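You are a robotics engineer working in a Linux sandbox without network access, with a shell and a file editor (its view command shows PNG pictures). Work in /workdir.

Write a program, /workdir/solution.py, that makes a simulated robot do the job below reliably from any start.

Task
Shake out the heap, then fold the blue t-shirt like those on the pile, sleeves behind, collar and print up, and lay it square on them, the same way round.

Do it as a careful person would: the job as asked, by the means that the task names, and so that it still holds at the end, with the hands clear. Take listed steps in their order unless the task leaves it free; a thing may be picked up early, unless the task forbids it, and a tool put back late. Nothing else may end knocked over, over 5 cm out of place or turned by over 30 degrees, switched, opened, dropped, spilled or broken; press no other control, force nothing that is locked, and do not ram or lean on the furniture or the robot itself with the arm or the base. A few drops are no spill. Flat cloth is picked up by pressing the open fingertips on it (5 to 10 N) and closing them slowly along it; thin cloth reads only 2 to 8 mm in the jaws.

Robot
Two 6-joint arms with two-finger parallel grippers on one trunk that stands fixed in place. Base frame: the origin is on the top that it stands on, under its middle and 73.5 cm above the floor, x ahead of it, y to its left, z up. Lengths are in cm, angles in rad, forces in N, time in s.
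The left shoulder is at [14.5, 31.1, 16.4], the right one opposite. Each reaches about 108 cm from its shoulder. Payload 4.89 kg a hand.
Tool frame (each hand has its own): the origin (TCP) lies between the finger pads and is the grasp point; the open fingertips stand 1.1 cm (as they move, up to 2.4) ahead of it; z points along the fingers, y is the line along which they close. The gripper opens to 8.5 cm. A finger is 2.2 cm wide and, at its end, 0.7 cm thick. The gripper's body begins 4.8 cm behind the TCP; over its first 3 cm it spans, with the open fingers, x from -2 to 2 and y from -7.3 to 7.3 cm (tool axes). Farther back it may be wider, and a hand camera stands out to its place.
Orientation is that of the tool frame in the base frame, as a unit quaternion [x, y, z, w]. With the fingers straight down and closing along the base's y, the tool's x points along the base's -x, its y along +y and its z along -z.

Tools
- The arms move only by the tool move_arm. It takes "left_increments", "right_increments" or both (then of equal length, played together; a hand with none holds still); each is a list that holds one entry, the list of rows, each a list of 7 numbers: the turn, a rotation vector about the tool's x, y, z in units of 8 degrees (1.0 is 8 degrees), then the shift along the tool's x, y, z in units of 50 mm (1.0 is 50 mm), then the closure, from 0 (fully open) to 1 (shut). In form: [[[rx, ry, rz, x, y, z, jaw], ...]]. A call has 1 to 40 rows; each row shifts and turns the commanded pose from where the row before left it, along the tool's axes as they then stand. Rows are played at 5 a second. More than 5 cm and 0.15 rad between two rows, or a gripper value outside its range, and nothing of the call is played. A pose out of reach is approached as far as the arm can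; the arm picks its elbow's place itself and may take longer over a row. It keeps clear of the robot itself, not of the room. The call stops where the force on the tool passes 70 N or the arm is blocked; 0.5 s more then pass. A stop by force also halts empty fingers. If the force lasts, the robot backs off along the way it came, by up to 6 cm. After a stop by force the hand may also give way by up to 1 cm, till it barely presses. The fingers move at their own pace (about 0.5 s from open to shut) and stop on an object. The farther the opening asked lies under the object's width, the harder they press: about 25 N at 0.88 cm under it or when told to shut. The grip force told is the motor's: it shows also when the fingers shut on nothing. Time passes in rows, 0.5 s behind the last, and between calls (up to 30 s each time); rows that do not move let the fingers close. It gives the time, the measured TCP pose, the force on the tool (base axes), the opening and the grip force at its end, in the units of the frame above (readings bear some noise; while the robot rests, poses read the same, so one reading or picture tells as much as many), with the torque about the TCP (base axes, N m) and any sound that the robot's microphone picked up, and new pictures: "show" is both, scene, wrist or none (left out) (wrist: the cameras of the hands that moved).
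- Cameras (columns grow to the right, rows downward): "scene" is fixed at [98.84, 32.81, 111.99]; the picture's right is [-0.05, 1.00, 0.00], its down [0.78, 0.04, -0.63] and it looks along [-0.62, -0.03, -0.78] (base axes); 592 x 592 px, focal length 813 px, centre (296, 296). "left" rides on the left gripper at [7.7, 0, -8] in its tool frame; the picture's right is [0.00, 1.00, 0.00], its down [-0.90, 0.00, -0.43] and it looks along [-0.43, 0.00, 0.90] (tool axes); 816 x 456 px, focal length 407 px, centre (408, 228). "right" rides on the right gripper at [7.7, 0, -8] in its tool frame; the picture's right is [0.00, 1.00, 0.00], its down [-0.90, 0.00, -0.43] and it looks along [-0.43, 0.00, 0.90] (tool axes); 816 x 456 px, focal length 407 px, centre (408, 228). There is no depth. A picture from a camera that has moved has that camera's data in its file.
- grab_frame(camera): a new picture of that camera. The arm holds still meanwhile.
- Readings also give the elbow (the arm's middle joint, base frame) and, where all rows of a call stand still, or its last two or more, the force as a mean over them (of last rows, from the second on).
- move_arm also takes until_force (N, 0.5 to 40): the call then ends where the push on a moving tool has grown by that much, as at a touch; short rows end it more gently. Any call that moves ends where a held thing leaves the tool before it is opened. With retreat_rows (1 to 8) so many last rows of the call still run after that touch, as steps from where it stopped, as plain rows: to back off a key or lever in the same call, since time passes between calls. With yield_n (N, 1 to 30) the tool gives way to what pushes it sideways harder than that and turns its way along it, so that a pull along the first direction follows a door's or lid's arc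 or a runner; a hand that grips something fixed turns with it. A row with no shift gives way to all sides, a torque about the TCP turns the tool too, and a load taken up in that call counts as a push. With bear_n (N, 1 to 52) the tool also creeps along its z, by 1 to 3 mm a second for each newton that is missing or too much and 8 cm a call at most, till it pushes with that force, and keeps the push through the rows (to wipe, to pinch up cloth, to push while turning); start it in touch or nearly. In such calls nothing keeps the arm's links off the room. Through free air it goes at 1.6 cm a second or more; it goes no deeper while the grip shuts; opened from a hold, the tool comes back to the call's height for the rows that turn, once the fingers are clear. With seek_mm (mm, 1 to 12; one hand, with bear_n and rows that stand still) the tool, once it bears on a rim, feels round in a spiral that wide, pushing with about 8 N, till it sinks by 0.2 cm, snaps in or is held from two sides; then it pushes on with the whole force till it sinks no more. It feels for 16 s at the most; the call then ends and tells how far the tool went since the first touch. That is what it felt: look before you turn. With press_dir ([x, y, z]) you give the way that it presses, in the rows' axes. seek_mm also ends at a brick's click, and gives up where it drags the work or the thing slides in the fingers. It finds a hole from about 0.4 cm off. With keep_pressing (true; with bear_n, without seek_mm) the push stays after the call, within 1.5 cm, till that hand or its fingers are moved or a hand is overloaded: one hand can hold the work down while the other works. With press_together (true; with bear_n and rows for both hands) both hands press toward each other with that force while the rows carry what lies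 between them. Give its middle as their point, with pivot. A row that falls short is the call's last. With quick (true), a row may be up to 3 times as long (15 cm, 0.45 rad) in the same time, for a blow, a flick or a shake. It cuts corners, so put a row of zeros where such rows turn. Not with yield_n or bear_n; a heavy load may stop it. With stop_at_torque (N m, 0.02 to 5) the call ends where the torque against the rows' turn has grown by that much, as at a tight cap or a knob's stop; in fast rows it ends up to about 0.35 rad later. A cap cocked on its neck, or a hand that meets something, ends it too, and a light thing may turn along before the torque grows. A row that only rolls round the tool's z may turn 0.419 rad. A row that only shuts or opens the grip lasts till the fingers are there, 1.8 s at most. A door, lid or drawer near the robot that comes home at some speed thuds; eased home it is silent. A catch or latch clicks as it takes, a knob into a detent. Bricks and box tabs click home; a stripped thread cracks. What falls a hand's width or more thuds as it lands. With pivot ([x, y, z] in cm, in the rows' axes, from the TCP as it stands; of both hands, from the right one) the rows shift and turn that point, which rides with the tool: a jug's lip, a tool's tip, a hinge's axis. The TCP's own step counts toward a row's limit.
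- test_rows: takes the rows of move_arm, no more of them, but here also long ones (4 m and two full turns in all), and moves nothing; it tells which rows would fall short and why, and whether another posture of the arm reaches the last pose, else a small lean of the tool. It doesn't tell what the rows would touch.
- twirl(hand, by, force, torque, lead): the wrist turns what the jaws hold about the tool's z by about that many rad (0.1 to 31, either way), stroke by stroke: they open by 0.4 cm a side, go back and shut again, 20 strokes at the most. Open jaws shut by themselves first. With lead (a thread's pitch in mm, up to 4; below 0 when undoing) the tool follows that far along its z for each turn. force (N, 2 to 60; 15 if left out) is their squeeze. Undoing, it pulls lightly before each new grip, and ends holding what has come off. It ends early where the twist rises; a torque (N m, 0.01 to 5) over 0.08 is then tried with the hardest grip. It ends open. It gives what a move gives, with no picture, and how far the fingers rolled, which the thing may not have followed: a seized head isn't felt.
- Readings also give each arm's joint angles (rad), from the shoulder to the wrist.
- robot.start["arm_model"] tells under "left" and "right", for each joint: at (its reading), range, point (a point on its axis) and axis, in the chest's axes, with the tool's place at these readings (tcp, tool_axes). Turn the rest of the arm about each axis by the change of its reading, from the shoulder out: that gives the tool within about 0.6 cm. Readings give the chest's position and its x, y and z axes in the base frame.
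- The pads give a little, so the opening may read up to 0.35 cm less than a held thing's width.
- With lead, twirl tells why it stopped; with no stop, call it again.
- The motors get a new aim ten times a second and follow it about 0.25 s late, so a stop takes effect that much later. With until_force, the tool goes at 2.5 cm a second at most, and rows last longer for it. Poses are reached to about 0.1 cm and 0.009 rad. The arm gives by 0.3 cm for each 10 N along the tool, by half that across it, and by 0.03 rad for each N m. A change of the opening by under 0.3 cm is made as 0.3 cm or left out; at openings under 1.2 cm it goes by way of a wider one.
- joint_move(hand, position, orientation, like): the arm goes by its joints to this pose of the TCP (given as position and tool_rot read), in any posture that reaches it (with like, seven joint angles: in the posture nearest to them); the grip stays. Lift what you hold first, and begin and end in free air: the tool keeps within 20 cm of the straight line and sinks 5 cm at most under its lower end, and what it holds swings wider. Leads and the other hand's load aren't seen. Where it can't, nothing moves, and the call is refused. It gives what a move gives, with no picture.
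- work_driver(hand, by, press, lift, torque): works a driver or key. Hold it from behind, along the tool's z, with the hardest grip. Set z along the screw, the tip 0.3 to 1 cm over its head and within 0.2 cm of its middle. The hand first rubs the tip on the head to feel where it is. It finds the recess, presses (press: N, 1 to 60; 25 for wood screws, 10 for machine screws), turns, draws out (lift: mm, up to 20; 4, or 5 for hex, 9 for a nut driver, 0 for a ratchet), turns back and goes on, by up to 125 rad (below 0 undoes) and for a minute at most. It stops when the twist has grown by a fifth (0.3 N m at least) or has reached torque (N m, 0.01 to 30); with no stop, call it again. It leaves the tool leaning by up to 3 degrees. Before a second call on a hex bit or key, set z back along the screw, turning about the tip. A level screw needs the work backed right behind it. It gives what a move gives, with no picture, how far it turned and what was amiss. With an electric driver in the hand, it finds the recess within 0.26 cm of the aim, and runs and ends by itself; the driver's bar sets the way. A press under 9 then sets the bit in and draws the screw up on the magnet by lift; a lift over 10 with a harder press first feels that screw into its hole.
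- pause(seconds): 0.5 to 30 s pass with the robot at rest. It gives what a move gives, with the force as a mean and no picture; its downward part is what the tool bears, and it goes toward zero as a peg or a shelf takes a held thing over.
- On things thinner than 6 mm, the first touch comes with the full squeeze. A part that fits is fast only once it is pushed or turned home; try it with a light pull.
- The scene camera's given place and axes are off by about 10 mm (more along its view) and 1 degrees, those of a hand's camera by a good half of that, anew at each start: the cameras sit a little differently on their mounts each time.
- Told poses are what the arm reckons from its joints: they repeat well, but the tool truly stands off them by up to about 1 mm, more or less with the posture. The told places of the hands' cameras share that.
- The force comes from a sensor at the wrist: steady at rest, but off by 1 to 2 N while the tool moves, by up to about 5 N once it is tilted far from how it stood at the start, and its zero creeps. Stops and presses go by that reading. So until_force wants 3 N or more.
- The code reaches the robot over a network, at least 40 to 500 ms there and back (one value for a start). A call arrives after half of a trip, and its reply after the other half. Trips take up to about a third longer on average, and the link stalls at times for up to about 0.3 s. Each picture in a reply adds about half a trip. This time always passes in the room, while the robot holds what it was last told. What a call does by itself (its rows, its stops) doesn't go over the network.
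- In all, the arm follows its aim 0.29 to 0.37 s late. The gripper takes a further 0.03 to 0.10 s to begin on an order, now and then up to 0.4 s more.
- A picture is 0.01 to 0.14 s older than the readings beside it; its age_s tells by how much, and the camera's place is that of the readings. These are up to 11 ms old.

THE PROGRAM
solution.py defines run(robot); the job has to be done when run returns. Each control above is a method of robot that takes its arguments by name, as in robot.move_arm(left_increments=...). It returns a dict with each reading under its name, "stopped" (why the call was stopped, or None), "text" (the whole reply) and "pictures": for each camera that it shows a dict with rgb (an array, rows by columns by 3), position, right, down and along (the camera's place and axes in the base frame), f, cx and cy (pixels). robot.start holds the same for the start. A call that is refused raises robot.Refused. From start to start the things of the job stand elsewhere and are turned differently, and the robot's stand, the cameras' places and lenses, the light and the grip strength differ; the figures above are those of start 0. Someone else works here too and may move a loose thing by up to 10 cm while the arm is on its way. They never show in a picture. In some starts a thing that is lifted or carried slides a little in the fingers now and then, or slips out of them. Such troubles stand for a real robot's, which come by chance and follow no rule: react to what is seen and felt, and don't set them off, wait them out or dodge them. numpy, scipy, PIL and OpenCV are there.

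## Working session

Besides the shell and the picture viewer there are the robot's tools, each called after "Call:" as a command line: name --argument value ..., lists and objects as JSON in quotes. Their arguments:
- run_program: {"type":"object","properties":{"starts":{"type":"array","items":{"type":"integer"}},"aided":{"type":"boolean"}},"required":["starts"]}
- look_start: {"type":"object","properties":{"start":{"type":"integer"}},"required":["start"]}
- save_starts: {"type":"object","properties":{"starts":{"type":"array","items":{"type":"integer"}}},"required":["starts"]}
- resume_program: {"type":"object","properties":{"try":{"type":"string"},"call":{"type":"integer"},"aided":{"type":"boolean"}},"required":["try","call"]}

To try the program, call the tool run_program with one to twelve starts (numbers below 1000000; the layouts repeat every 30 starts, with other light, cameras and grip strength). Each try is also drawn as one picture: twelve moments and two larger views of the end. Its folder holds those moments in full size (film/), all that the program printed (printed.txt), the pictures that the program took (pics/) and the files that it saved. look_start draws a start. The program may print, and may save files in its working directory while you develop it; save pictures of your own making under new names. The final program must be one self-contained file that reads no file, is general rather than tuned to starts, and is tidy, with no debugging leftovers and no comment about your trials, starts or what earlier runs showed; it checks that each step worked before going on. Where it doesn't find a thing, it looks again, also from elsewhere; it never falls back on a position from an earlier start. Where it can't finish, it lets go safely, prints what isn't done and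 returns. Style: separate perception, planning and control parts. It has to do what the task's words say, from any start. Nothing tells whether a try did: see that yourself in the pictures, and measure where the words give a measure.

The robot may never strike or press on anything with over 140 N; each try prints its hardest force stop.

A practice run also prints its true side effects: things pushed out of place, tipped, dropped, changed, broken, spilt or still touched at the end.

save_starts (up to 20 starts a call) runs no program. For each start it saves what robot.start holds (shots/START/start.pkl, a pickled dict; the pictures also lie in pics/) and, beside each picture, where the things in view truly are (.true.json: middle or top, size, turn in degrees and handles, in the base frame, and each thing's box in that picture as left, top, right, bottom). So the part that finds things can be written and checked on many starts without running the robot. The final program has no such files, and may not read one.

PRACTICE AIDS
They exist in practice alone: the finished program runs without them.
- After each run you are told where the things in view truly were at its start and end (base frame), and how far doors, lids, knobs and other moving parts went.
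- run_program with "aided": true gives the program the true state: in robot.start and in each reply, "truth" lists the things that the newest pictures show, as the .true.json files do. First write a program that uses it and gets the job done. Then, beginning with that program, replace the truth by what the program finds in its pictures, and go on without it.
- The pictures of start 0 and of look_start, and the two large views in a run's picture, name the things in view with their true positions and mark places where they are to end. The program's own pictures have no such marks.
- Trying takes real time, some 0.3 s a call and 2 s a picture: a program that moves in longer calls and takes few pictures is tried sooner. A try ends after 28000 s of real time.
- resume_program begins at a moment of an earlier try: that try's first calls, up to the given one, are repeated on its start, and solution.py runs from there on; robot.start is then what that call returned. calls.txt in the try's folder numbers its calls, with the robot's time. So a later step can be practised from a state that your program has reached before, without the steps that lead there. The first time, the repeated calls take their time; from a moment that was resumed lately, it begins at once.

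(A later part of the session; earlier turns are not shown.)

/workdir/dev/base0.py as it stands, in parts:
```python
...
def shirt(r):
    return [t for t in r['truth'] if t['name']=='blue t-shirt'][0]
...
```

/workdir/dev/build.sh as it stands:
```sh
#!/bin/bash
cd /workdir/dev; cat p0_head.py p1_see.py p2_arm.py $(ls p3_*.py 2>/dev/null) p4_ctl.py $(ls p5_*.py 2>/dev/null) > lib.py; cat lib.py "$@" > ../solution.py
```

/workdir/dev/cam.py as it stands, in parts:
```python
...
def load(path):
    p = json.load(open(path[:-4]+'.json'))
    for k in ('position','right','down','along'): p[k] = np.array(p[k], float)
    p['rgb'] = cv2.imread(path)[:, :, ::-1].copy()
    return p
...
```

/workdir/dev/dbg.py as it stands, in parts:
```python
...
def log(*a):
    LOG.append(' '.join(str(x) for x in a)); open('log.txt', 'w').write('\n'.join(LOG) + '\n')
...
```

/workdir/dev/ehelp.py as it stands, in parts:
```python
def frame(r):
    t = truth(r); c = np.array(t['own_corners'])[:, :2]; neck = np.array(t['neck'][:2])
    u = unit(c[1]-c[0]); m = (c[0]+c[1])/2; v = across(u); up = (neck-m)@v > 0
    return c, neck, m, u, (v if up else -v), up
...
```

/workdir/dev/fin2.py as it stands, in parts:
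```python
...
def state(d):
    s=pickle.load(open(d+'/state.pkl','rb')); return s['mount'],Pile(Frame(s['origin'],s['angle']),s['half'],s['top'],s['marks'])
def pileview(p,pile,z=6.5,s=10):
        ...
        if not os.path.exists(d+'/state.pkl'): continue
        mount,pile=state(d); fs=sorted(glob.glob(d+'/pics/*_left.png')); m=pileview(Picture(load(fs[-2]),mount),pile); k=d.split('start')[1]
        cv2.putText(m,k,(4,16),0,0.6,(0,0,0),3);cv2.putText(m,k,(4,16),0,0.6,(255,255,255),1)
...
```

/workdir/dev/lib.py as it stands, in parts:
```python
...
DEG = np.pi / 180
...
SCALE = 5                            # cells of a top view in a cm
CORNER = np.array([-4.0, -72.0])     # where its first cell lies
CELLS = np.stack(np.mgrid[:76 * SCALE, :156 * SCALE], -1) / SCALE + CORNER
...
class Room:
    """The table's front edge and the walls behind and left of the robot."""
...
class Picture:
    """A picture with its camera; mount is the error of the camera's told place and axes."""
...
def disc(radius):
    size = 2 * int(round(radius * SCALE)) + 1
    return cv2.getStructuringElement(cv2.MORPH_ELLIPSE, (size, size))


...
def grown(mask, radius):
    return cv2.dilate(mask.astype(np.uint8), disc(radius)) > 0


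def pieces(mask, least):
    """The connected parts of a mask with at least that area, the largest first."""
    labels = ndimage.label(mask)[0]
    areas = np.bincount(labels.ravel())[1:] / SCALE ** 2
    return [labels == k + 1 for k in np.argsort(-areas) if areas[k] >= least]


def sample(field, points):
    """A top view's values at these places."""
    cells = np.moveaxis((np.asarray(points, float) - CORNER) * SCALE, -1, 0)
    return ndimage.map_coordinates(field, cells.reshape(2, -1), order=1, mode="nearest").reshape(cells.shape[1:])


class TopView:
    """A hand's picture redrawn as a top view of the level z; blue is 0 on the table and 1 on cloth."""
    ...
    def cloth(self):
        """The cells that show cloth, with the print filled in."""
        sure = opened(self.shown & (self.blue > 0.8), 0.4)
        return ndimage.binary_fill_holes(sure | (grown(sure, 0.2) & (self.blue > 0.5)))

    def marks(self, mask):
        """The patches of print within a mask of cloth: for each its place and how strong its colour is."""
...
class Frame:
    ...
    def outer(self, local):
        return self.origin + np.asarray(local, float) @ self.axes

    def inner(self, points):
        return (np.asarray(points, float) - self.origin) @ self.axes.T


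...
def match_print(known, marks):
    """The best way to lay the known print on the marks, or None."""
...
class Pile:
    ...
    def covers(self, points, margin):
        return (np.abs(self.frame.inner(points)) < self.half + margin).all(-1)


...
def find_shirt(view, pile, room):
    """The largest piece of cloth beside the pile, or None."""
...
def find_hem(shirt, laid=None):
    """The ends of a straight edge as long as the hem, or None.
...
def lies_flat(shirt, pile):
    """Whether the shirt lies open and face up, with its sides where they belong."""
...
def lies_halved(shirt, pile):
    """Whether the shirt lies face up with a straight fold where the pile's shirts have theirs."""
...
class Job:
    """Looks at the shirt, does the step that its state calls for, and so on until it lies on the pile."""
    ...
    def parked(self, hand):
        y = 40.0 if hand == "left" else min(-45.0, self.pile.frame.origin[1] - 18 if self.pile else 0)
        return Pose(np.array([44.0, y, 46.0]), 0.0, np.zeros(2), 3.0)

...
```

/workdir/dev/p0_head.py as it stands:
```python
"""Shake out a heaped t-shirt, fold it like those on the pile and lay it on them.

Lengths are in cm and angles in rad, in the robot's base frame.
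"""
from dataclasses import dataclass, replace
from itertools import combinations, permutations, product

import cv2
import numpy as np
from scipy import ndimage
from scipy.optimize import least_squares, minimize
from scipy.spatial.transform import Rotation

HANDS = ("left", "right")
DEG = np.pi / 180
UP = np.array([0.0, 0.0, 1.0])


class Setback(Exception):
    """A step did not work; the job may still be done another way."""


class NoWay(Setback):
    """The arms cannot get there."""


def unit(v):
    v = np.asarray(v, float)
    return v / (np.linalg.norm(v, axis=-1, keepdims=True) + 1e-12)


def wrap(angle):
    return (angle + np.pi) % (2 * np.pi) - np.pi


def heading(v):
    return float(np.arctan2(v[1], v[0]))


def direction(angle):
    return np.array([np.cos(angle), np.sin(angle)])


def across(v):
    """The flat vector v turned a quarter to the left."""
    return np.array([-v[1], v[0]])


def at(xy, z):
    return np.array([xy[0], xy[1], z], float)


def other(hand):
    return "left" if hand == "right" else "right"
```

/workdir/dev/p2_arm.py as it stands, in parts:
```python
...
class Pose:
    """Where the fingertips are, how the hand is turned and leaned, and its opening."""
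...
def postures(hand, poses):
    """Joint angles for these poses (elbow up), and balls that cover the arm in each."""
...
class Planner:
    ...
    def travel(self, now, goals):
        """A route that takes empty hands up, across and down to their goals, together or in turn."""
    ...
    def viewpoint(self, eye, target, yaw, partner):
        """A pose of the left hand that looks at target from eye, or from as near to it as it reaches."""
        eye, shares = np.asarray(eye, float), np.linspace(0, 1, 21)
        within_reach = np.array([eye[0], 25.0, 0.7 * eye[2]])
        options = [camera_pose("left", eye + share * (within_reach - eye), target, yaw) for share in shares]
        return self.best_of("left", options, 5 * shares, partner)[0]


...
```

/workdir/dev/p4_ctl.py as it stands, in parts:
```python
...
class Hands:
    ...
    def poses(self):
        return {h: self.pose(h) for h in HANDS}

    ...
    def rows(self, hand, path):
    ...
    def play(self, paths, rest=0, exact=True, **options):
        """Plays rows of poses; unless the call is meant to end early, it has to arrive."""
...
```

```bash
cd /workdir/dev; cat > x2.py <<'E'


def run(robot):
    job = Job(robot); H = job.hands; job.planner.room = Room(53, 73.2, -24)
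    H.travel({'left': job.planner.viewpoint([44, 27, 62], [42, 27, 0], 0, job.parked('right')), 'right': job.parked('right')})
    def test(goals):
        paths = job.planner.travel(H.poses(), goals)
        r = robot.test_rows(**{f'{h}_increments': [H.rows(h, p)] for h, p in paths.items()})
        print({k: v for k, v in r.items() if k != 'pictures'})
        print(np.round(postures('left', paths['left'])[0][-6:], 2).tolist()); return paths
    P = lambda p, yaw, lean: Pose(np.array(p, float), yaw*DEG, np.array(lean)*DEG, 3.0)
    test({'left': P([25.6, 42, 12], 65, (-17, -36))})
    test({'left': P([25.6, 42, 10], -70, (2, -40))})
    test({'left': P([40, 30, 20], -140, (0, 0))})
    test({'left': P([40, 30, 20], -158, (0, 0))})
    paths = test({'left': P([25.6, 42, 7], -88, (2, -40)), 'right': P([26.6, 15.4, 9], 92, (0, 0))})
    H.play(paths, exact=False); print(H.readings['text'][:1500]); print(list(H.readings))
E
bash build.sh x2.py
```

```text
(no output)
```

Call:
run_program --starts '[33]'

```text
start 33: the program crashed; ended at 3 s after 2 calls; force stops 0; side effects: none; picture: runs/019_start33/film.png
truly, at the start (base frame, cm): blue t-shirt middle [25.3, 23.1, 3.0], its own corners (two of the hem, then the upper outer ends) [[24.5, 30.2, 0.2], [25.1, 24.7, 0.1], [15.1, 19.5, 0.1], [32.8, 29.1, 0.1]], the middle of its top edge [22.6, 14.5, 0.4], 20% lying open; folded blue t-shirt middle [30.6, -7.6, 3.7], turned 95.0 degrees; folded blue t-shirt middle [29.4, -8.3, 1.6], turned 92.0 degrees; small grey board middle [30.1, -8.1, 0.3], turned 94.0 degrees
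truly, at the end (base frame, cm): blue t-shirt middle [25.3, 23.1, 3.0], its own corners (two of the hem, then the upper outer ends) [[24.5, 30.2, 0.2], [25.1, 24.7, 0.1], [15.1, 19.5, 0.1], [32.8, 29.1, 0.1]], the middle of its top edge [22.6, 14.5, 0.4], 20% lying open
{'stopped': None, 'text': 'every row is in reach', 'every row is in reach': ''}
[[-0.23, -0.11, 1.51, 0.94, 1.47, 0.12], [-0.39, -0.23, 1.76, 1.06, 1.44, 0.14], [-0.57, -0.32, 1.99, 1.14, 1.42, 0.14], [-0.76, -0.37, 2.19, 1.22, 1.43, 0.14], [-0.97, -0.37, 2.37, 1.31, 1.47, 0.13], [-0.97, -0.36, 2.39, 1.34, 1.47, 0.13]]
Traceback (most recent call last):
  File "solution.py", line 1277, in run
    test({'left': P([25.6, 42, 10], -70, (2, -40))})
    ~~~~^^^^^^^^^^^^^^^^^^^^^^^^^^^^^^^^^^^^^^^^^^^^
  File "solution.py", line 1271, in test
    paths = job.planner.travel(H.poses(), goals)
  File "solution.py", line 665, in travel
    raise NoWay("no clear way for the hands")
<run_path>.NoWay: no clear way for the hands
```

```bash
cd /workdir/dev; python3 - <<'E'
s=open('x2.py').read()
s=s.replace("    test({'left': P([25.6, 42, 10], -70, (2, -40))})\n","").replace("        paths = job.planner.travel(H.poses(), goals)\n","        try: paths = job.planner.travel(H.poses(), goals)\n        except NoWay: print('noway'); return\n")
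s=s.replace("    paths = test({'left': P([25.6, 42, 7], -88, (2, -40)), 'right': P([26.6, 15.4, 9], 92, (0, 0))})\n    H.play(paths, exact=False); print(H.readings['text'][:1500]); print(list(H.readings))",
"    paths = test({'left': P([25.6, 42, 4], -88, (2, -40)), 'right': P([26.6, 15.4, 4], 92, (0, 0))})\n    if paths: H.play(paths, exact=False); print(H.readings['text'][:1500]); print(list(H.readings))")
open('x2.py','w').write(s)
E
bash build.sh x2.py
```

```text
(no output)
```

Call:
run_program --starts '[33]'

```text
start 33: the program ran to its end; ended at 7 s after 6 calls; force stops 0; side effects: stamped tee is still touched; picture: runs/020_start33/film.png
truly, at the start (base frame, cm): blue t-shirt middle [25.3, 23.1, 3.0], its own corners (two of the hem, then the upper outer ends) [[24.5, 30.2, 0.2], [25.1, 24.7, 0.1], [15.1, 19.5, 0.1], [32.8, 29.1, 0.1]], the middle of its top edge [22.6, 14.5, 0.4], 20% lying open; folded blue t-shirt middle [30.6, -7.6, 3.7], turned 95.0 degrees; folded blue t-shirt middle [29.4, -8.3, 1.6], turned 92.0 degrees; small grey board middle [30.1, -8.1, 0.3], turned 94.0 degrees
truly, at the end (base frame, cm): blue t-shirt middle [25.3, 23.1, 2.9], its own corners (two of the hem, then the upper outer ends) [[24.5, 30.2, 0.2], [25.1, 24.7, 0.1], [15.1, 19.5, 0.1], [32.8, 29.1, 0.1]], the middle of its top edge [22.6, 14.5, 0.4], 20% lying open; folded blue t-shirt middle [30.6, -7.6, 3.7], turned 95.0 degrees; folded blue t-shirt middle [29.4, -8.3, 1.6], turned 92.0 degrees; small grey board middle [30.1, -8.1, 0.3], turned 94.0 degrees
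s in reach': ''}
[[0.0, -0.13, 1.59, 1.23, 1.57, -1.37], [-0.0, -0.18, 1.71, 1.34, 1.57, -1.66], [-0.01, -0.23, 1.83, 1.46, 1.57, -1.94], [-0.02, -0.27, 1.95, 1.58, 1.57, -2.23], [-0.03, -0.31, 2.06, 1.7, 1.57, -2.51], [-0.04, -0.35, 2.17, 1.83, 1.57, -2.8]]
{'stopped': None, 'text': "left hand would fall short: row 12 (row 12: the arm would meet the robot's body; short by 0.3 cm and 0.035 rad; no clear posture reaches the last pose from here; it does with the tool turned by [0.0, 0.192, -0.175] rad about the base axes)", 'left hand would fall short': "row 12 (row 12: the arm would meet the robot's body; short by 0.3 cm and 0.035 rad; no clear posture reaches the last pose from here; it does with the tool turned by [0.0, 0.192, -0.175] rad about the base axes)"}
[[-0.77, -0.46, 2.14, 1.19, 1.33, -1.95], [-0.85, -0.43, 2.22, 1.2, 1.37, -2.18], [-0.92, -0.39, 2.29, 1.23, 1.41, -2.38], [-0.99, -0.32, 2.36, 1.28, 1.46, -2.57], [-1.03, -0.24, 2.5, 1.53, 1.44, -2.62], [-1.29, -0.4, 2.66, 1.59, 1.36, -2.9]]
time_s: 6.7
left_position: [25.62, 43.29, 6.06]
left_tool_rot: [0.654, 0.673, -0.25, 0.238]
left_wrist_force: [-0.7, -0.6, -0.8]
left_torque: [0.06, -0.03, 0.08]
left_width: 3.0
left_finger_force: 0.0
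left_joint angles: [-1.251, -0.372, 0.0, 2.641, 1.587, 1.37, -2.862]
left_elbow: [1.8, 27.1, 56.0]
left hand out of reach, approached as far as the arm can: row 12 (row 12: the arm would meet the robot's body; short by 0.3 cm and 0.035 rad)
right_position: [26.45, 15.34, 6.24]
right_tool_rot: [0.719, -0.695, -0.001, 0.004]
right_wrist_force: [0.0, 0.3, 0.5]
right_torque: [-0.04, 0.01, 0.03]
right_width: 3.0
right_finger_force: 0.1
right_joint angles: [1.005, 0.454, 0.0, 1.778, 2.224, 1.569, -0.6]
right_elbow: [15.4, -25.91, 54.6]
left joints allow a turn about the tool's z of: [0.0, 0.0]
right joints allow a turn about the tool's z of: [3.665, -2.443]
chest position: [-0.02, -0.01, 16.41]
chest axes: [[1.0, 0.0, 0.0], [0.0, 1.0, 0.0], [0.0, 0.0, 1.0]]
['stopped', 'text', 'time_s', 'left_position', 'left_tool_rot', 'left_wrist_force', 'left_torque', 'left_width', 'left_finger_force', 'left_joint angles', 'left_elbow', 'left hand out of reach, approached as far as the arm can', 'right_position', 'right_tool_rot', 'right_wrist_force', 'right_torque', 'right_width', 'right_finger_force', 'right_joint angles', 'right_elbow', "left joints allow a turn about the tool's z of", "right joints allow a turn about the tool's z of", 'chest position', 'chest axes', 'pictures']
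```

```bash
cd /workdir; grep -v grab runs/018_start45/log.txt | tail -32 | cut -c1-200 | head -24; grep -h -A1 "bear_n" runs/01[78]*/log.txt | grep "^#" | grep -o "w[0-9.]* g[0-9.]*" | paste - - - - | awk '{gsub(/[wg]/,""); print $1,$2,$5,$6; print $3,$4,$7,$8}' > /tmp/wg.txt; python3 - <<'E'
import numpy as np
a=np.loadtxt('/tmp/wg.txt'); a=a[a[:,0]<2]
for lo,hi in ((0,3),(3,6),(6,12),(12,60)):
    s=a[(a[:,1]>=lo)&(a[:,1]<hi)]; print(lo,hi,len(s),np.percentile(s[:,0],[0,50,100]),np.percentile(s[:,2],[0,10,50,100]),np.percentile(s[:,3],[0,10,50,100]))
E
```

```text
#89 move_arm 10 ['bear_n'] t=257.6 wall=2196 | [13.9, 17.8, 2.8] F[0.3, -0.1, 7.4] w0.28 g20.2 | [44.5, 45.1, 2.8] F[1.2, -1.3, 8.1] w0.32 g22.2
#90 move_arm 32 [] t=262.4 wall=2230 | [12.9, 28.2, 16.6] F[3.2, -1.1, -2.3] w0.28 g19.8 | [52.6, 28.2, 17.9] F[-0.7, 0.6, -0.4] w0.28 g21.7
#91 move_arm 4 [] t=264.2 wall=2242 | [12.9, 28.2, 16.5] F[2.9, -0.9, -2.3] w0.28 g19.7 | [52.6, 28.3, 23.9] F[-0.2, 0.0, -0.4] w2.48 g0.1
#92 move_arm 11 ['quick'] t=267.5 wall=2262 | [12.9, 28.2, 16.6] F[2.7, -0.9, -2.2] w0.28 g19.4 | [43.8, -45.0, 48.2] F[-0.3, 0.0, 0.0] w3.01 g0.0
#93 move_arm 12 [] t=270.9 wall=2281 | [36.0, 22.9, 54.3] F[-0.4, 0.4, -0.5] w0.28 g19.8 | [43.8, -45.0, 48.2] F[-0.4, 0.0, 0.3] w3.01 g0.1
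#94 move_arm 5 ['quick'] t=273.0 wall=2293 | [36.0, 23.0, 54.2] F[-0.1, 0.3, -0.4] w0.28 g19.3 | [43.8, -45.0, 48.3] F[-0.4, 0.3, 0.2] w3.01 g0.0
#95 move_arm 15 [] t=277.1 wall=2323 | [36.0, 45.0, 3.8] F[0.2, -0.1, 0.9] w0.28 g18.8 | [43.8, -45.0, 48.2] F[-0.3, 0.2, 0.3] w3.01 g0.0
#96 move_arm 4 [] t=279.0 wall=2333 | [36.0, 45.0, 9.9] F[-0.2, 0.4, 0.0] w2.48 g0.2 | [43.8, -45.0, 48.2] F[-0.2, 0.2, 0.0] w3.01 g0.0
#97 move_arm 7 ['quick'] t=281.3 wall=2337 | [46.9, 23.1, 51.3] F[0.4, -0.1, -0.9] w8.5 g0.0 | [44.0, -45.1, 48.2] F[-0.9, 0.2, 0.0] w3.01 g0.1
SEE 9 area 409 hem None frame None
FLAT False
HOLD {'left': ([35.8, 45.2], 91, [-0.0, 0.0]), 'right': ([36.2, 9.2], 91, [-0.0, 0.0])}
#99 move_arm 11 ['quick'] t=285.6 wall=2345 | [35.5, 45.0, 6.4] F[-0.2, 0.9, 0.8] w3.01 g0.0 | [36.5, 9.2, 6.3] F[-0.5, 0.6, 0.7] w3.01 g0.0
#100 move_arm 2 [] t=286.9 wall=2353 | [35.9, 45.3, 2.8] F[-0.3, 0.2, 1.1] w3.01 g0.0 | [36.3, 9.2, 2.8] F[-0.7, -0.1, 2.0] w3.01 g0.1
#101 move_arm 10 ['bear_n'] t=295.4 wall=2418 | [35.9, 45.2, 2.6] F[0.9, 0.9, 6.4] w0.24 g22.6 | [36.4, 9.2, 2.8] F[0.6, 0.1, 7.2] w0.84 g3.2
#102 move_arm 10 [] t=298.4 wall=2441 | [35.9, 41.2, 40.0] F[0.2, 0.9, -0.6] w0.24 g22.9 | [36.1, 5.0, 40.0] F[-0.7, 0.3, -0.4] w0.53 g20.1
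#103 move_arm 2 ['until_force'] t=301.1 wall=2457 | [36.1, 45.0, 40.1] F[-0.1, -1.9, 0.1] w0.24 g22.1 | [36.0, 1.2, 40.2] F[-0.6, 2.2, -0.3] w0.53 g20.7 STOP stopped in row 2 (left hand): the force on
#104 move_arm 1 [] t=302.2 wall=2463 | [36.0, 44.3, 40.3] F[-0.3, -0.6, 0.0] w0.24 g23.0 | [36.0, 1.6, 40.2] F[-0.1, 1.4, -0.2] w0.53 g20.9
#105 move_arm 5 ['quick'] t=304.3 wall=2476 | [36.0, 44.3, 40.3] F[-0.1, -1.6, 0.2] w0.24 g23.5 | [36.0, 1.6, 40.2] F[-0.1, 1.6, -0.4] w0.53 g21.0
#106 move_arm 21 [] t=309.6 wall=2511 | [49.5, 44.4, 3.3] F[-0.1, -1.0, 0.6] w0.24 g22.9 | [49.4, 1.6, 3.3] F[-0.7, 1.8, 1.1] w0.53 g20.3
#107 move_arm 4 [] t=311.4 wall=2521 | [49.5, 44.4, 9.3] F[0.0, 0.3, 0.1] w2.52 g0.0 | [49.5, 1.6, 9.3] F[0.0, 0.1, -0.4] w2.52 g0.0
ROOM Room(front=52.6, left=73.0, back=-24.0) Pile(frame=Frame(origin=array([ 29.29582088, -13.02996597]), angle=np.float64(0.34030862577049764)), half=array([10.87325105,  9.12981573]), top=4.18996212
       [ 2.81968803,  3.97340744,  1.30300716],
       [-0.86810782, -4.39237839,  1.38710918],
0 3 10 [0.52 0.73 0.84] [0.    0.216 0.34  0.49 ] [11.   14.24 20.6  27.  ]
3 6 20 [0.57  0.755 0.88 ] [0.35  0.36  0.415 0.76 ] [ 4.1   5.45 25.8  41.9 ]
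6 12 33 [0.27 0.68 0.85] [0.27  0.322 0.64  0.77 ] [ 3.5  5.3  7.9 40.5]
12 60 196 [0.15 0.32 0.81] [0.15  0.235 0.32  0.75 ] [10.   17.45 27.9  43.9 ]
```

```bash
cd /workdir; ls runs/018_start45/pics | head -30 | tr '\n' ' '; grep -B1 "^SEE" runs/018_start45/log.txt | grep grab | cut -c1-20 | tr '\n' ' '; cat dev/cam.py | head -20; ls runs | cut -c1-3 | uniq -c | tr '\n' ' '
```

```text
000_left.json 000_left.png 000_right.json 000_right.png 000_scene.json 000_scene.png 002_left.json 002_left.png 004_left.json 004_left.png 007_left.json 007_left.png 009_left.json 009_left.png 011_left.json 011_left.png 014_left.json 014_left.png 017_left.json 017_left.png 033_left.json 033_left.png 042_scene.json 042_scene.png 048_left.json 048_left.png 058_left.json 058_left.png 072_left.json 072_left.png #14 grab_frame 0 ['l #25 grab_frame 0 ['l #35 grab_frame 0 ['l #42 grab_frame 0 ['l #53 grab_frame 0 ['l #64 grab_frame 0 ['l #75 grab_frame 0 ['l #86 grab_frame 0 ['l #98 grab_frame 0 ['l import json, numpy as np, cv2
def load(path):
    p = json.load(open(path[:-4]+'.json'))
    for k in ('position','right','down','along'): p[k] = np.array(p[k], float)
    p['rgb'] = cv2.imread(path)[:, :, ::-1].copy()
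    return p
def ray(p, u, v):
    return p['along'] + (u-p['cx'])/p['f']*p['right'] + (v-p['cy'])/p['f']*p['down']
def hit(p, u, v, axis=2, val=0.0):
    d = ray(p,u,v); return p['position'] + d*(val-p['position'][axis])/d[axis]
def ortho(p, z=0.5, x=(-5,65), y=(-20,70), s=8):
    X, Y = np.meshgrid(np.arange(x[0],x[1],1/s), np.arange(y[0],y[1],1/s), indexing='ij')
    D = np.stack([X,Y,np.full_like(X,z)],-1)-p['position']
    w = D@p['along']
    u = (D@p['right'])/w*p['f']+p['cx']; v=(D@p['down'])/w*p['f']+p['cy']
    return cv2.remap(p['rgb'], u.astype(np.float32), v.astype(np.float32), cv2.INTER_CUBIC)
def grid(im, x=(-5,65), y=(-20,70), s=8):
    im = im.copy()
    for a in range(-100,100,10):
        if x[0]<=a<x[1]:
      1 002       1 004       1 005       4 006       2 007       1 008      12 009      12 010       1 011       1 012       1 013      12 014      12 015      12 016      12 017      12 018       1 019       1 020 
```

```bash
cd /workdir; cat > dev/looks.py <<'E'
"""All look pictures of the unaided runs, as (name, Shirt, pile, room)."""
import sys,os,glob,re,pickle; sys.path.insert(0,'/workdir/dev')
from cam import load
from lib import *
from fin2 import state
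def looks(runs):
    for d in sorted(sum([glob.glob(f'/workdir/runs/{r}_start*') if '_' not in r else [f'/workdir/runs/{r}'] for r in runs],[])):
        if not os.path.exists(d+'/state.pkl'): continue
        mount,pile=state(d); fs=[f for f in sorted(glob.glob(d+'/pics/*.png')) if not os.path.basename(f).startswith('000')]
        L=open(d+'/log.txt').read(); m=re.search(r'front=([0-9.]+), left=([0-9.]+)',L); room=Room(float(m[1]),float(m[2]),-24); n=-1
        for l in L.split('\n'):
            if 'grab_frame' in l: n+=1
            if l.startswith('SEE'):
                v=TopView(Picture(load(fs[n]),mount),0.6)
                yield d.split('/')[-1].replace('_start','.')[1:]+'.'+l.split()[1], find_shirt(v,pile,room), pile, room
def px(p): return (int((p[1]-CORNER[1])*SCALE), int((p[0]-CORNER[0])*SCALE))
def draw(shirt):
    return np.ascontiguousarray(np.clip(shirt.view.rgb*(170/np.median(shirt.view.rgb[shirt.mask][:, 2])), 0, 255).astype(np.uint8))
def tile(m,shirt,name,w=225):
    c=int(np.clip(px(shirt.centre)[0],160,620)); m=cv2.resize(m[50:330,c-160:c+160],(w,w*7//8),interpolation=cv2.INTER_AREA)
    cv2.putText(m,name,(3,13),0,0.42,(0,0,0),3);cv2.putText(m,name,(3,13),0,0.42,(255,255,255),1); return m
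def sheet(ims,cols,out='/workdir/pics/m.png'):
    while len(ims)%cols: ims.append(ims[0]*0)
    cv2.imwrite(out,np.vstack([np.hstack(ims[i:i+cols]) for i in range(0,len(ims),cols)])[:,:,::-1])
E
cat > /tmp/t4.py <<'E'
import sys; sys.path.insert(0,'/workdir/dev')
from looks import *
ims=[]
for name,s,pile,room in looks(['017','018']):
    if s.area<420 or lies_flat(s,pile) or lies_halved(s,pile): continue
    h=find_hem(s)
    if h: print(name,end=' '); continue
    ims.append(tile(draw(s),s,name))
sheet(ims,8); print(len(ims))
E
python3 /tmp/t4.py
```

```text
17.30.2 17.31.2 17.31.3 17.32.2 17.35.2 17.35.3 17.37.4 17.39.2 17.39.3 17.40.2 17.43.6 17.44.2 17.50.2 17.50.3 17.51.4 17.51.5 17.57.2 17.57.3 18.30.2 18.33.2 18.33.3 18.33.4 18.34.2 18.36.2 18.36.3 18.36.9 18.38.2 18.41.2 18.41.3 18.42.2 18.42.3 18.43.2 18.43.3 18.45.2 18.50.2 18.50.3 18.51.2 18.51.3 18.57.2 24
```

View /workdir/pics/m.png

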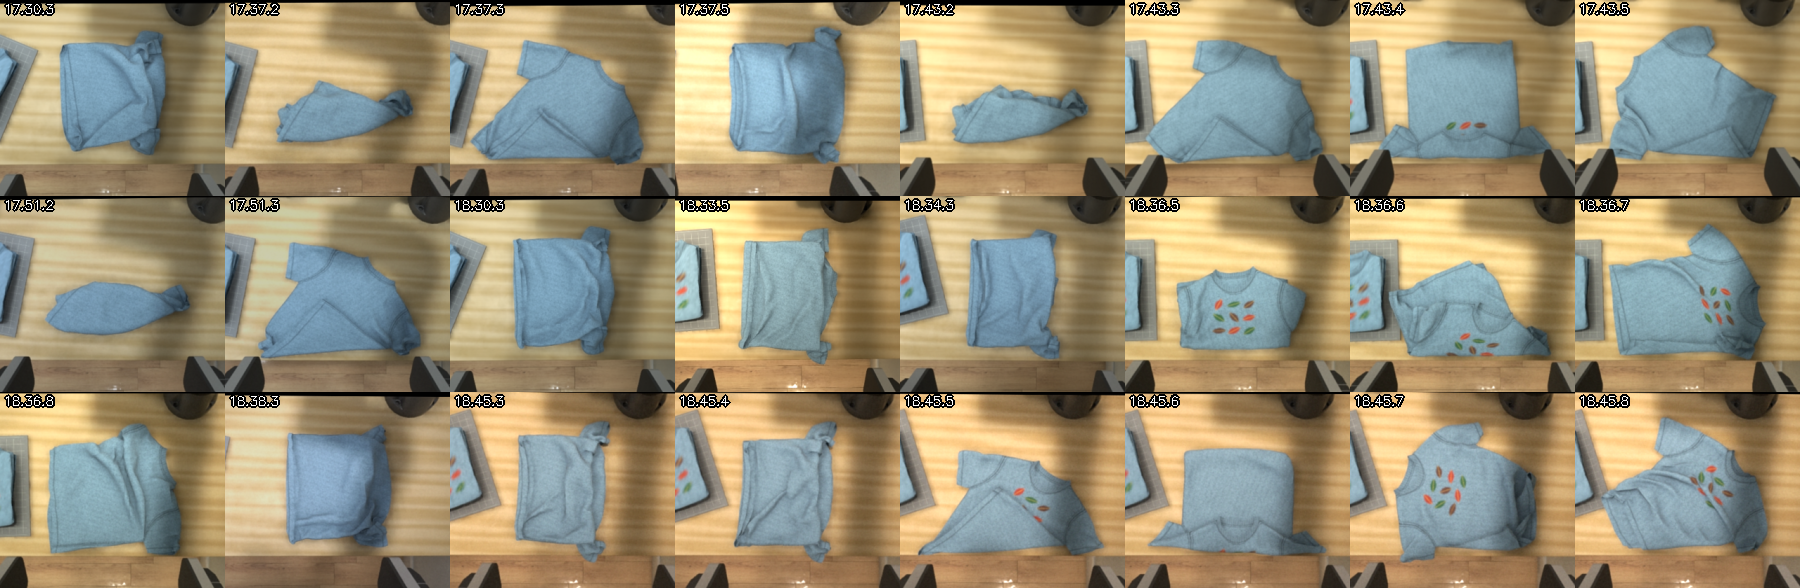

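```bash
cd /workdir; python3 - <<'E'
import cv2,numpy as np
rows=[]
for k,(r,c) in (('50',(200,0)),('57',(200,0))):
    ims=[cv2.imread(f'runs/018_start{k}/x_{t}_scene.jpg') for t in ('a1','a2','a3','a4','a5','b4')]
    rows.append(np.hstack([m[130:470,0:300] for m in ims]))
cv2.imwrite('pics/m.png',np.vstack(rows))
E
grep -v grab runs/018_start50/log.txt | grep -A14 "^HALVED" | cut -c1-170
```

```text
HALVED True
HOLD {'left': ([47.8, -1.2], 1, [0.0, 0.0]), 'right': ([30.7, -1.5], 1, [10.0, 0.0])}
#56 move_arm 12 ['quick'] t=141.6 wall=1263 | [47.5, -1.0, 6.3] F[-0.5, 0.1, -0.1] w5.0 g0.1 | [30.2, -1.4, 6.3] F[0.0, 0.6, 1.2] w5.04 g0.1
#57 move_arm 2 [] t=142.8 wall=1271 | [47.8, -1.2, 2.8] F[-0.1, 0.3, 1.9] w5.04 g0.8 | [30.3, -1.5, 2.7] F[-0.1, 0.3, 1.0] w5.04 g0.1
#58 move_arm 10 ['bear_n'] t=151.3 wall=1421 | [47.8, -1.2, 3.0] F[-0.7, 0.3, 6.5] w0.44 g43.9 | [30.4, -1.5, 2.9] F[0.1, 1.5, 6.8] w0.6 g9.8
#59 move_arm 9 [] t=154.2 wall=1469 | [46.8, 6.8, 27.9] F[-0.4, 0.3, -1.1] w0.44 g43.8 | [28.9, 6.5, 28.0] F[0.2, 0.8, -0.1] w0.6 g8.0
#60 move_arm 8 [] t=156.7 wall=1497 | [46.9, 6.7, 44.4] F[-0.1, 0.2, -0.8] w0.44 g43.7 | [29.6, 6.6, 44.4] F[0.6, 0.4, -0.8] w0.6 g8.3
SNAP a0
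#64 move_arm 17 [] t=162.0 wall=1563 | [41.6, -52.0, 43.0] F[1.4, 0.3, -0.8] w0.4 g43.5 | [25.1, -50.1, 44.2] F[0.5, 0.1, -0.4] w0.6 g8.0
SNAP a1
#68 move_arm 10 [] t=167.1 wall=1639 | [44.2, -44.2, 32.7] F[1.2, 0.1, -0.6] w0.4 g44.4 | [27.5, -42.1, 33.6] F[-0.3, -0.1, 0.1] w0.56 g8.2
SNAP a2
#72 move_arm 5 [] t=170.1 wall=1675 | [46.2, -37.2, 25.4] F[0.6, 0.5, -0.6] w0.4 g43.4 | [29.5, -34.9, 26.4] F[-0.2, -0.1, -0.5] w0.56 g7.7
SNAP a3
#76 move_arm 5 [] t=174.0 wall=1733 | [44.0, -46.8, 15.5] F[0.9, 0.1, -0.6] w0.4 g44.4 | [27.2, -44.4, 16.4] F[0.8, -0.3, -1.0] w0.56 g7.7
```

View /workdir/pics/m.png

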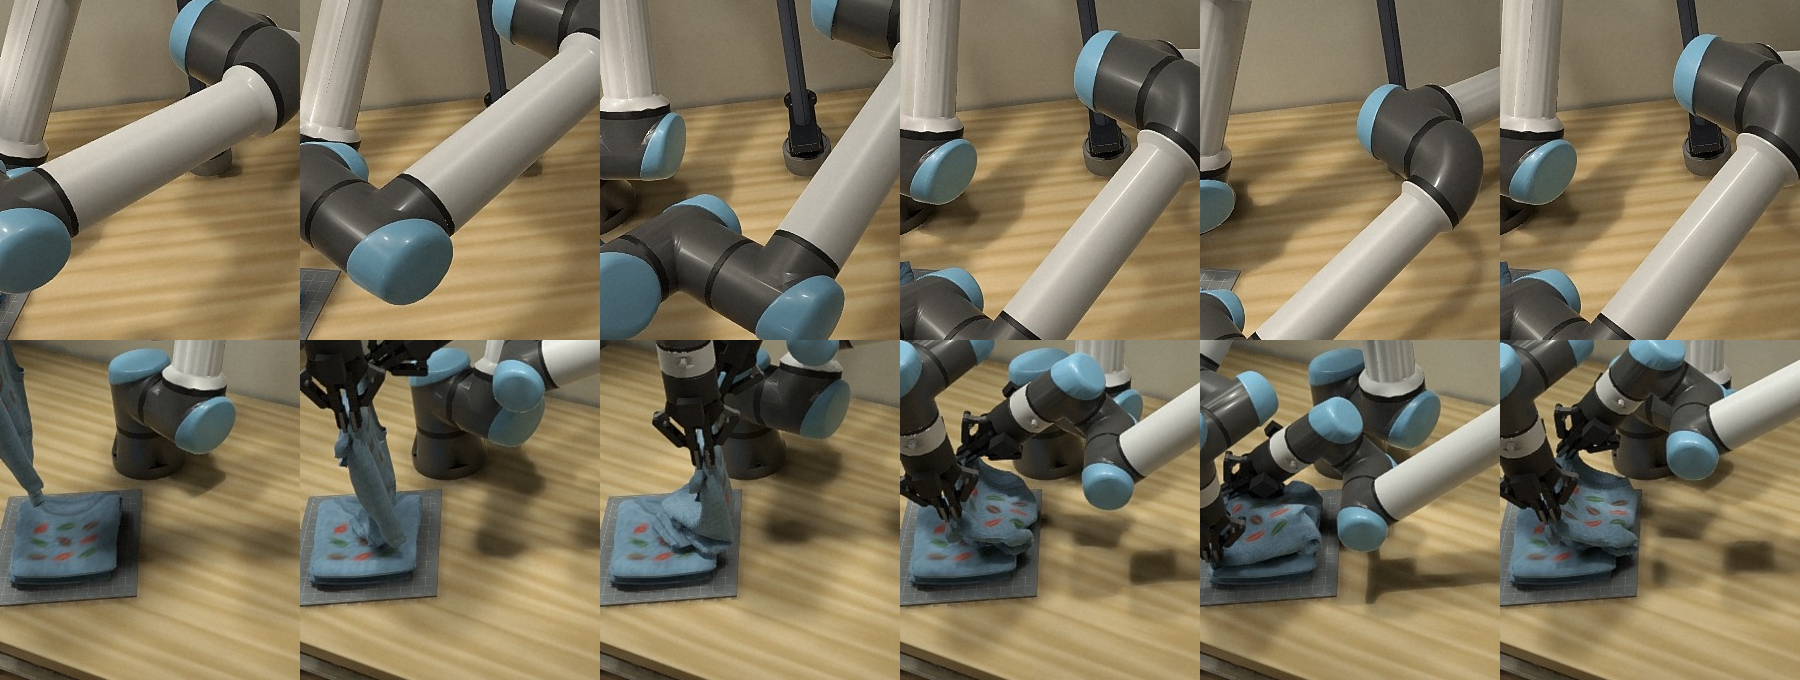

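```bash
cd /workdir; cat > /tmp/t5.py <<'E'
import sys; sys.path.insert(0,'/workdir/dev')
from looks import *
def crease(view,frame,pile,mask):
    G=np.stack(np.mgrid[-13*5:13*5,-12*5:12*5],-1)/5
    P=frame.outer(G)
    light=sample(np.log(view.rgb[...,2]+8),P); blue=sample(view.blue,P)
    plain=sample(mask.astype('f4'),P)>0.99
    plain=cv2.erode(plain.astype('u1'),disc(0.4))>0
    near=np.linalg.norm(G[:,:,None]-pile.marks[:,:2],axis=-1).min(-1)<3.5
    plain&=~grown(near&(blue<np.median(blue[plain])-0.13),0.4)
    w=plain.astype('f4')
    wide,fine=(cv2.GaussianBlur(light*w,(0,0),s)/(cv2.GaussianBlur(w,(0,0),s)+1e-4) for s in (5,1.5))
    d=(wide-fine)*w
    rgb=np.dstack([sample(view.rgb[...,c],P) for c in range(3)]); rgb=np.clip(rgb*170/np.median(rgb[plain][:,2]),0,255)
    return rgb.astype('u1'),d
def show(name,rgb,d):
    m=np.vstack([rgb,np.dstack([np.clip(128-d*1000,0,255).astype('u1')]*3)]); m=cv2.resize(m,None,fx=1.25,fy=1.25)
    cv2.putText(m,name,(3,13),0,0.42,(0,0,0),3);cv2.putText(m,name,(3,13),0,0.42,(255,255,255),1); return m
ims=[]
for name,s,pile,room in looks(['017_start40','017_start43','017_start50','017_start57','018_start36','018_start50']):
    if s.frame is not None and len(ims)<12: ims.append(show(name,*crease(s.view,s.frame,pile,s.mask)))
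for d in sorted(glob.glob('runs/01[78]_start*')):
    if d[-2:] in ('36','45'): continue
    mount,pile=state(d); v=TopView(Picture(load(sorted(glob.glob(d+'/pics/*_left.png'))[-2]),mount),pile.top+1.8)
    mask=pieces(v.cloth()&pile.covers(CELLS,6),100)[0]; m=match_print(pile.marks,v.marks(mask))
    print(d[5:],len(m.pairs),round(m.misfit,2),pile.frame.inner(m.frame.origin).round(1),round((m.frame.angle-pile.frame.angle)/DEG,1))
    ims.append(show(d[6:8]+d[-3:],*crease(v,pile.frame,pile,mask)))
sheet(ims,12)
E
python3 /tmp/t5.py
```

```text
017_start30 9 0.39 [-1.6 -0.6] 2.3
017_start31 9 0.22 [-1.4 -1. ] 0.2
017_start32 9 0.18 [-1.3  0.2] 0.4
017_start35 9 0.16 [-1.1 -0.4] -0.2
017_start37 9 0.18 [-1.6  0.1] -2.4
017_start39 9 0.29 [-1.6 -0.8] 1.1
017_start40 9 0.13 [-0.9 -0.3] -1.4
017_start43 9 0.2 [-1.6 -0.9] 2.7
017_start44 9 0.15 [-2.  -0.1] -0.3
017_start50 8 0.57 [-0.6 -1.2] -1.5
017_start51 9 0.16 [-1.4 -1.3] -2.3
017_start57 9 0.42 [-1.6 -0.8] 1.9
018_start30 9 0.16 [-1.7 -0.7] 2.6
018_start33 9 0.24 [-0.7 -0.8] 1.7
018_start34 9 0.25 [-1.6 -0.7] 0.7
018_start38 9 0.14 [-0.7  0. ] -0.2
018_start41 9 0.16 [-1.  -0.7] 4.2
018_start42 9 0.17 [-0.7 -0.5] -1.8
018_start43 9 0.15 [-1.  -0.2] -0.2
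018_start50 5 0.55 [-0.7 -1.3] 5.4
018_start51 9 0.15 [-0.9 -0.6] 1.8
018_start57 9 0.3 [-2.  -0.7] 1.3
```

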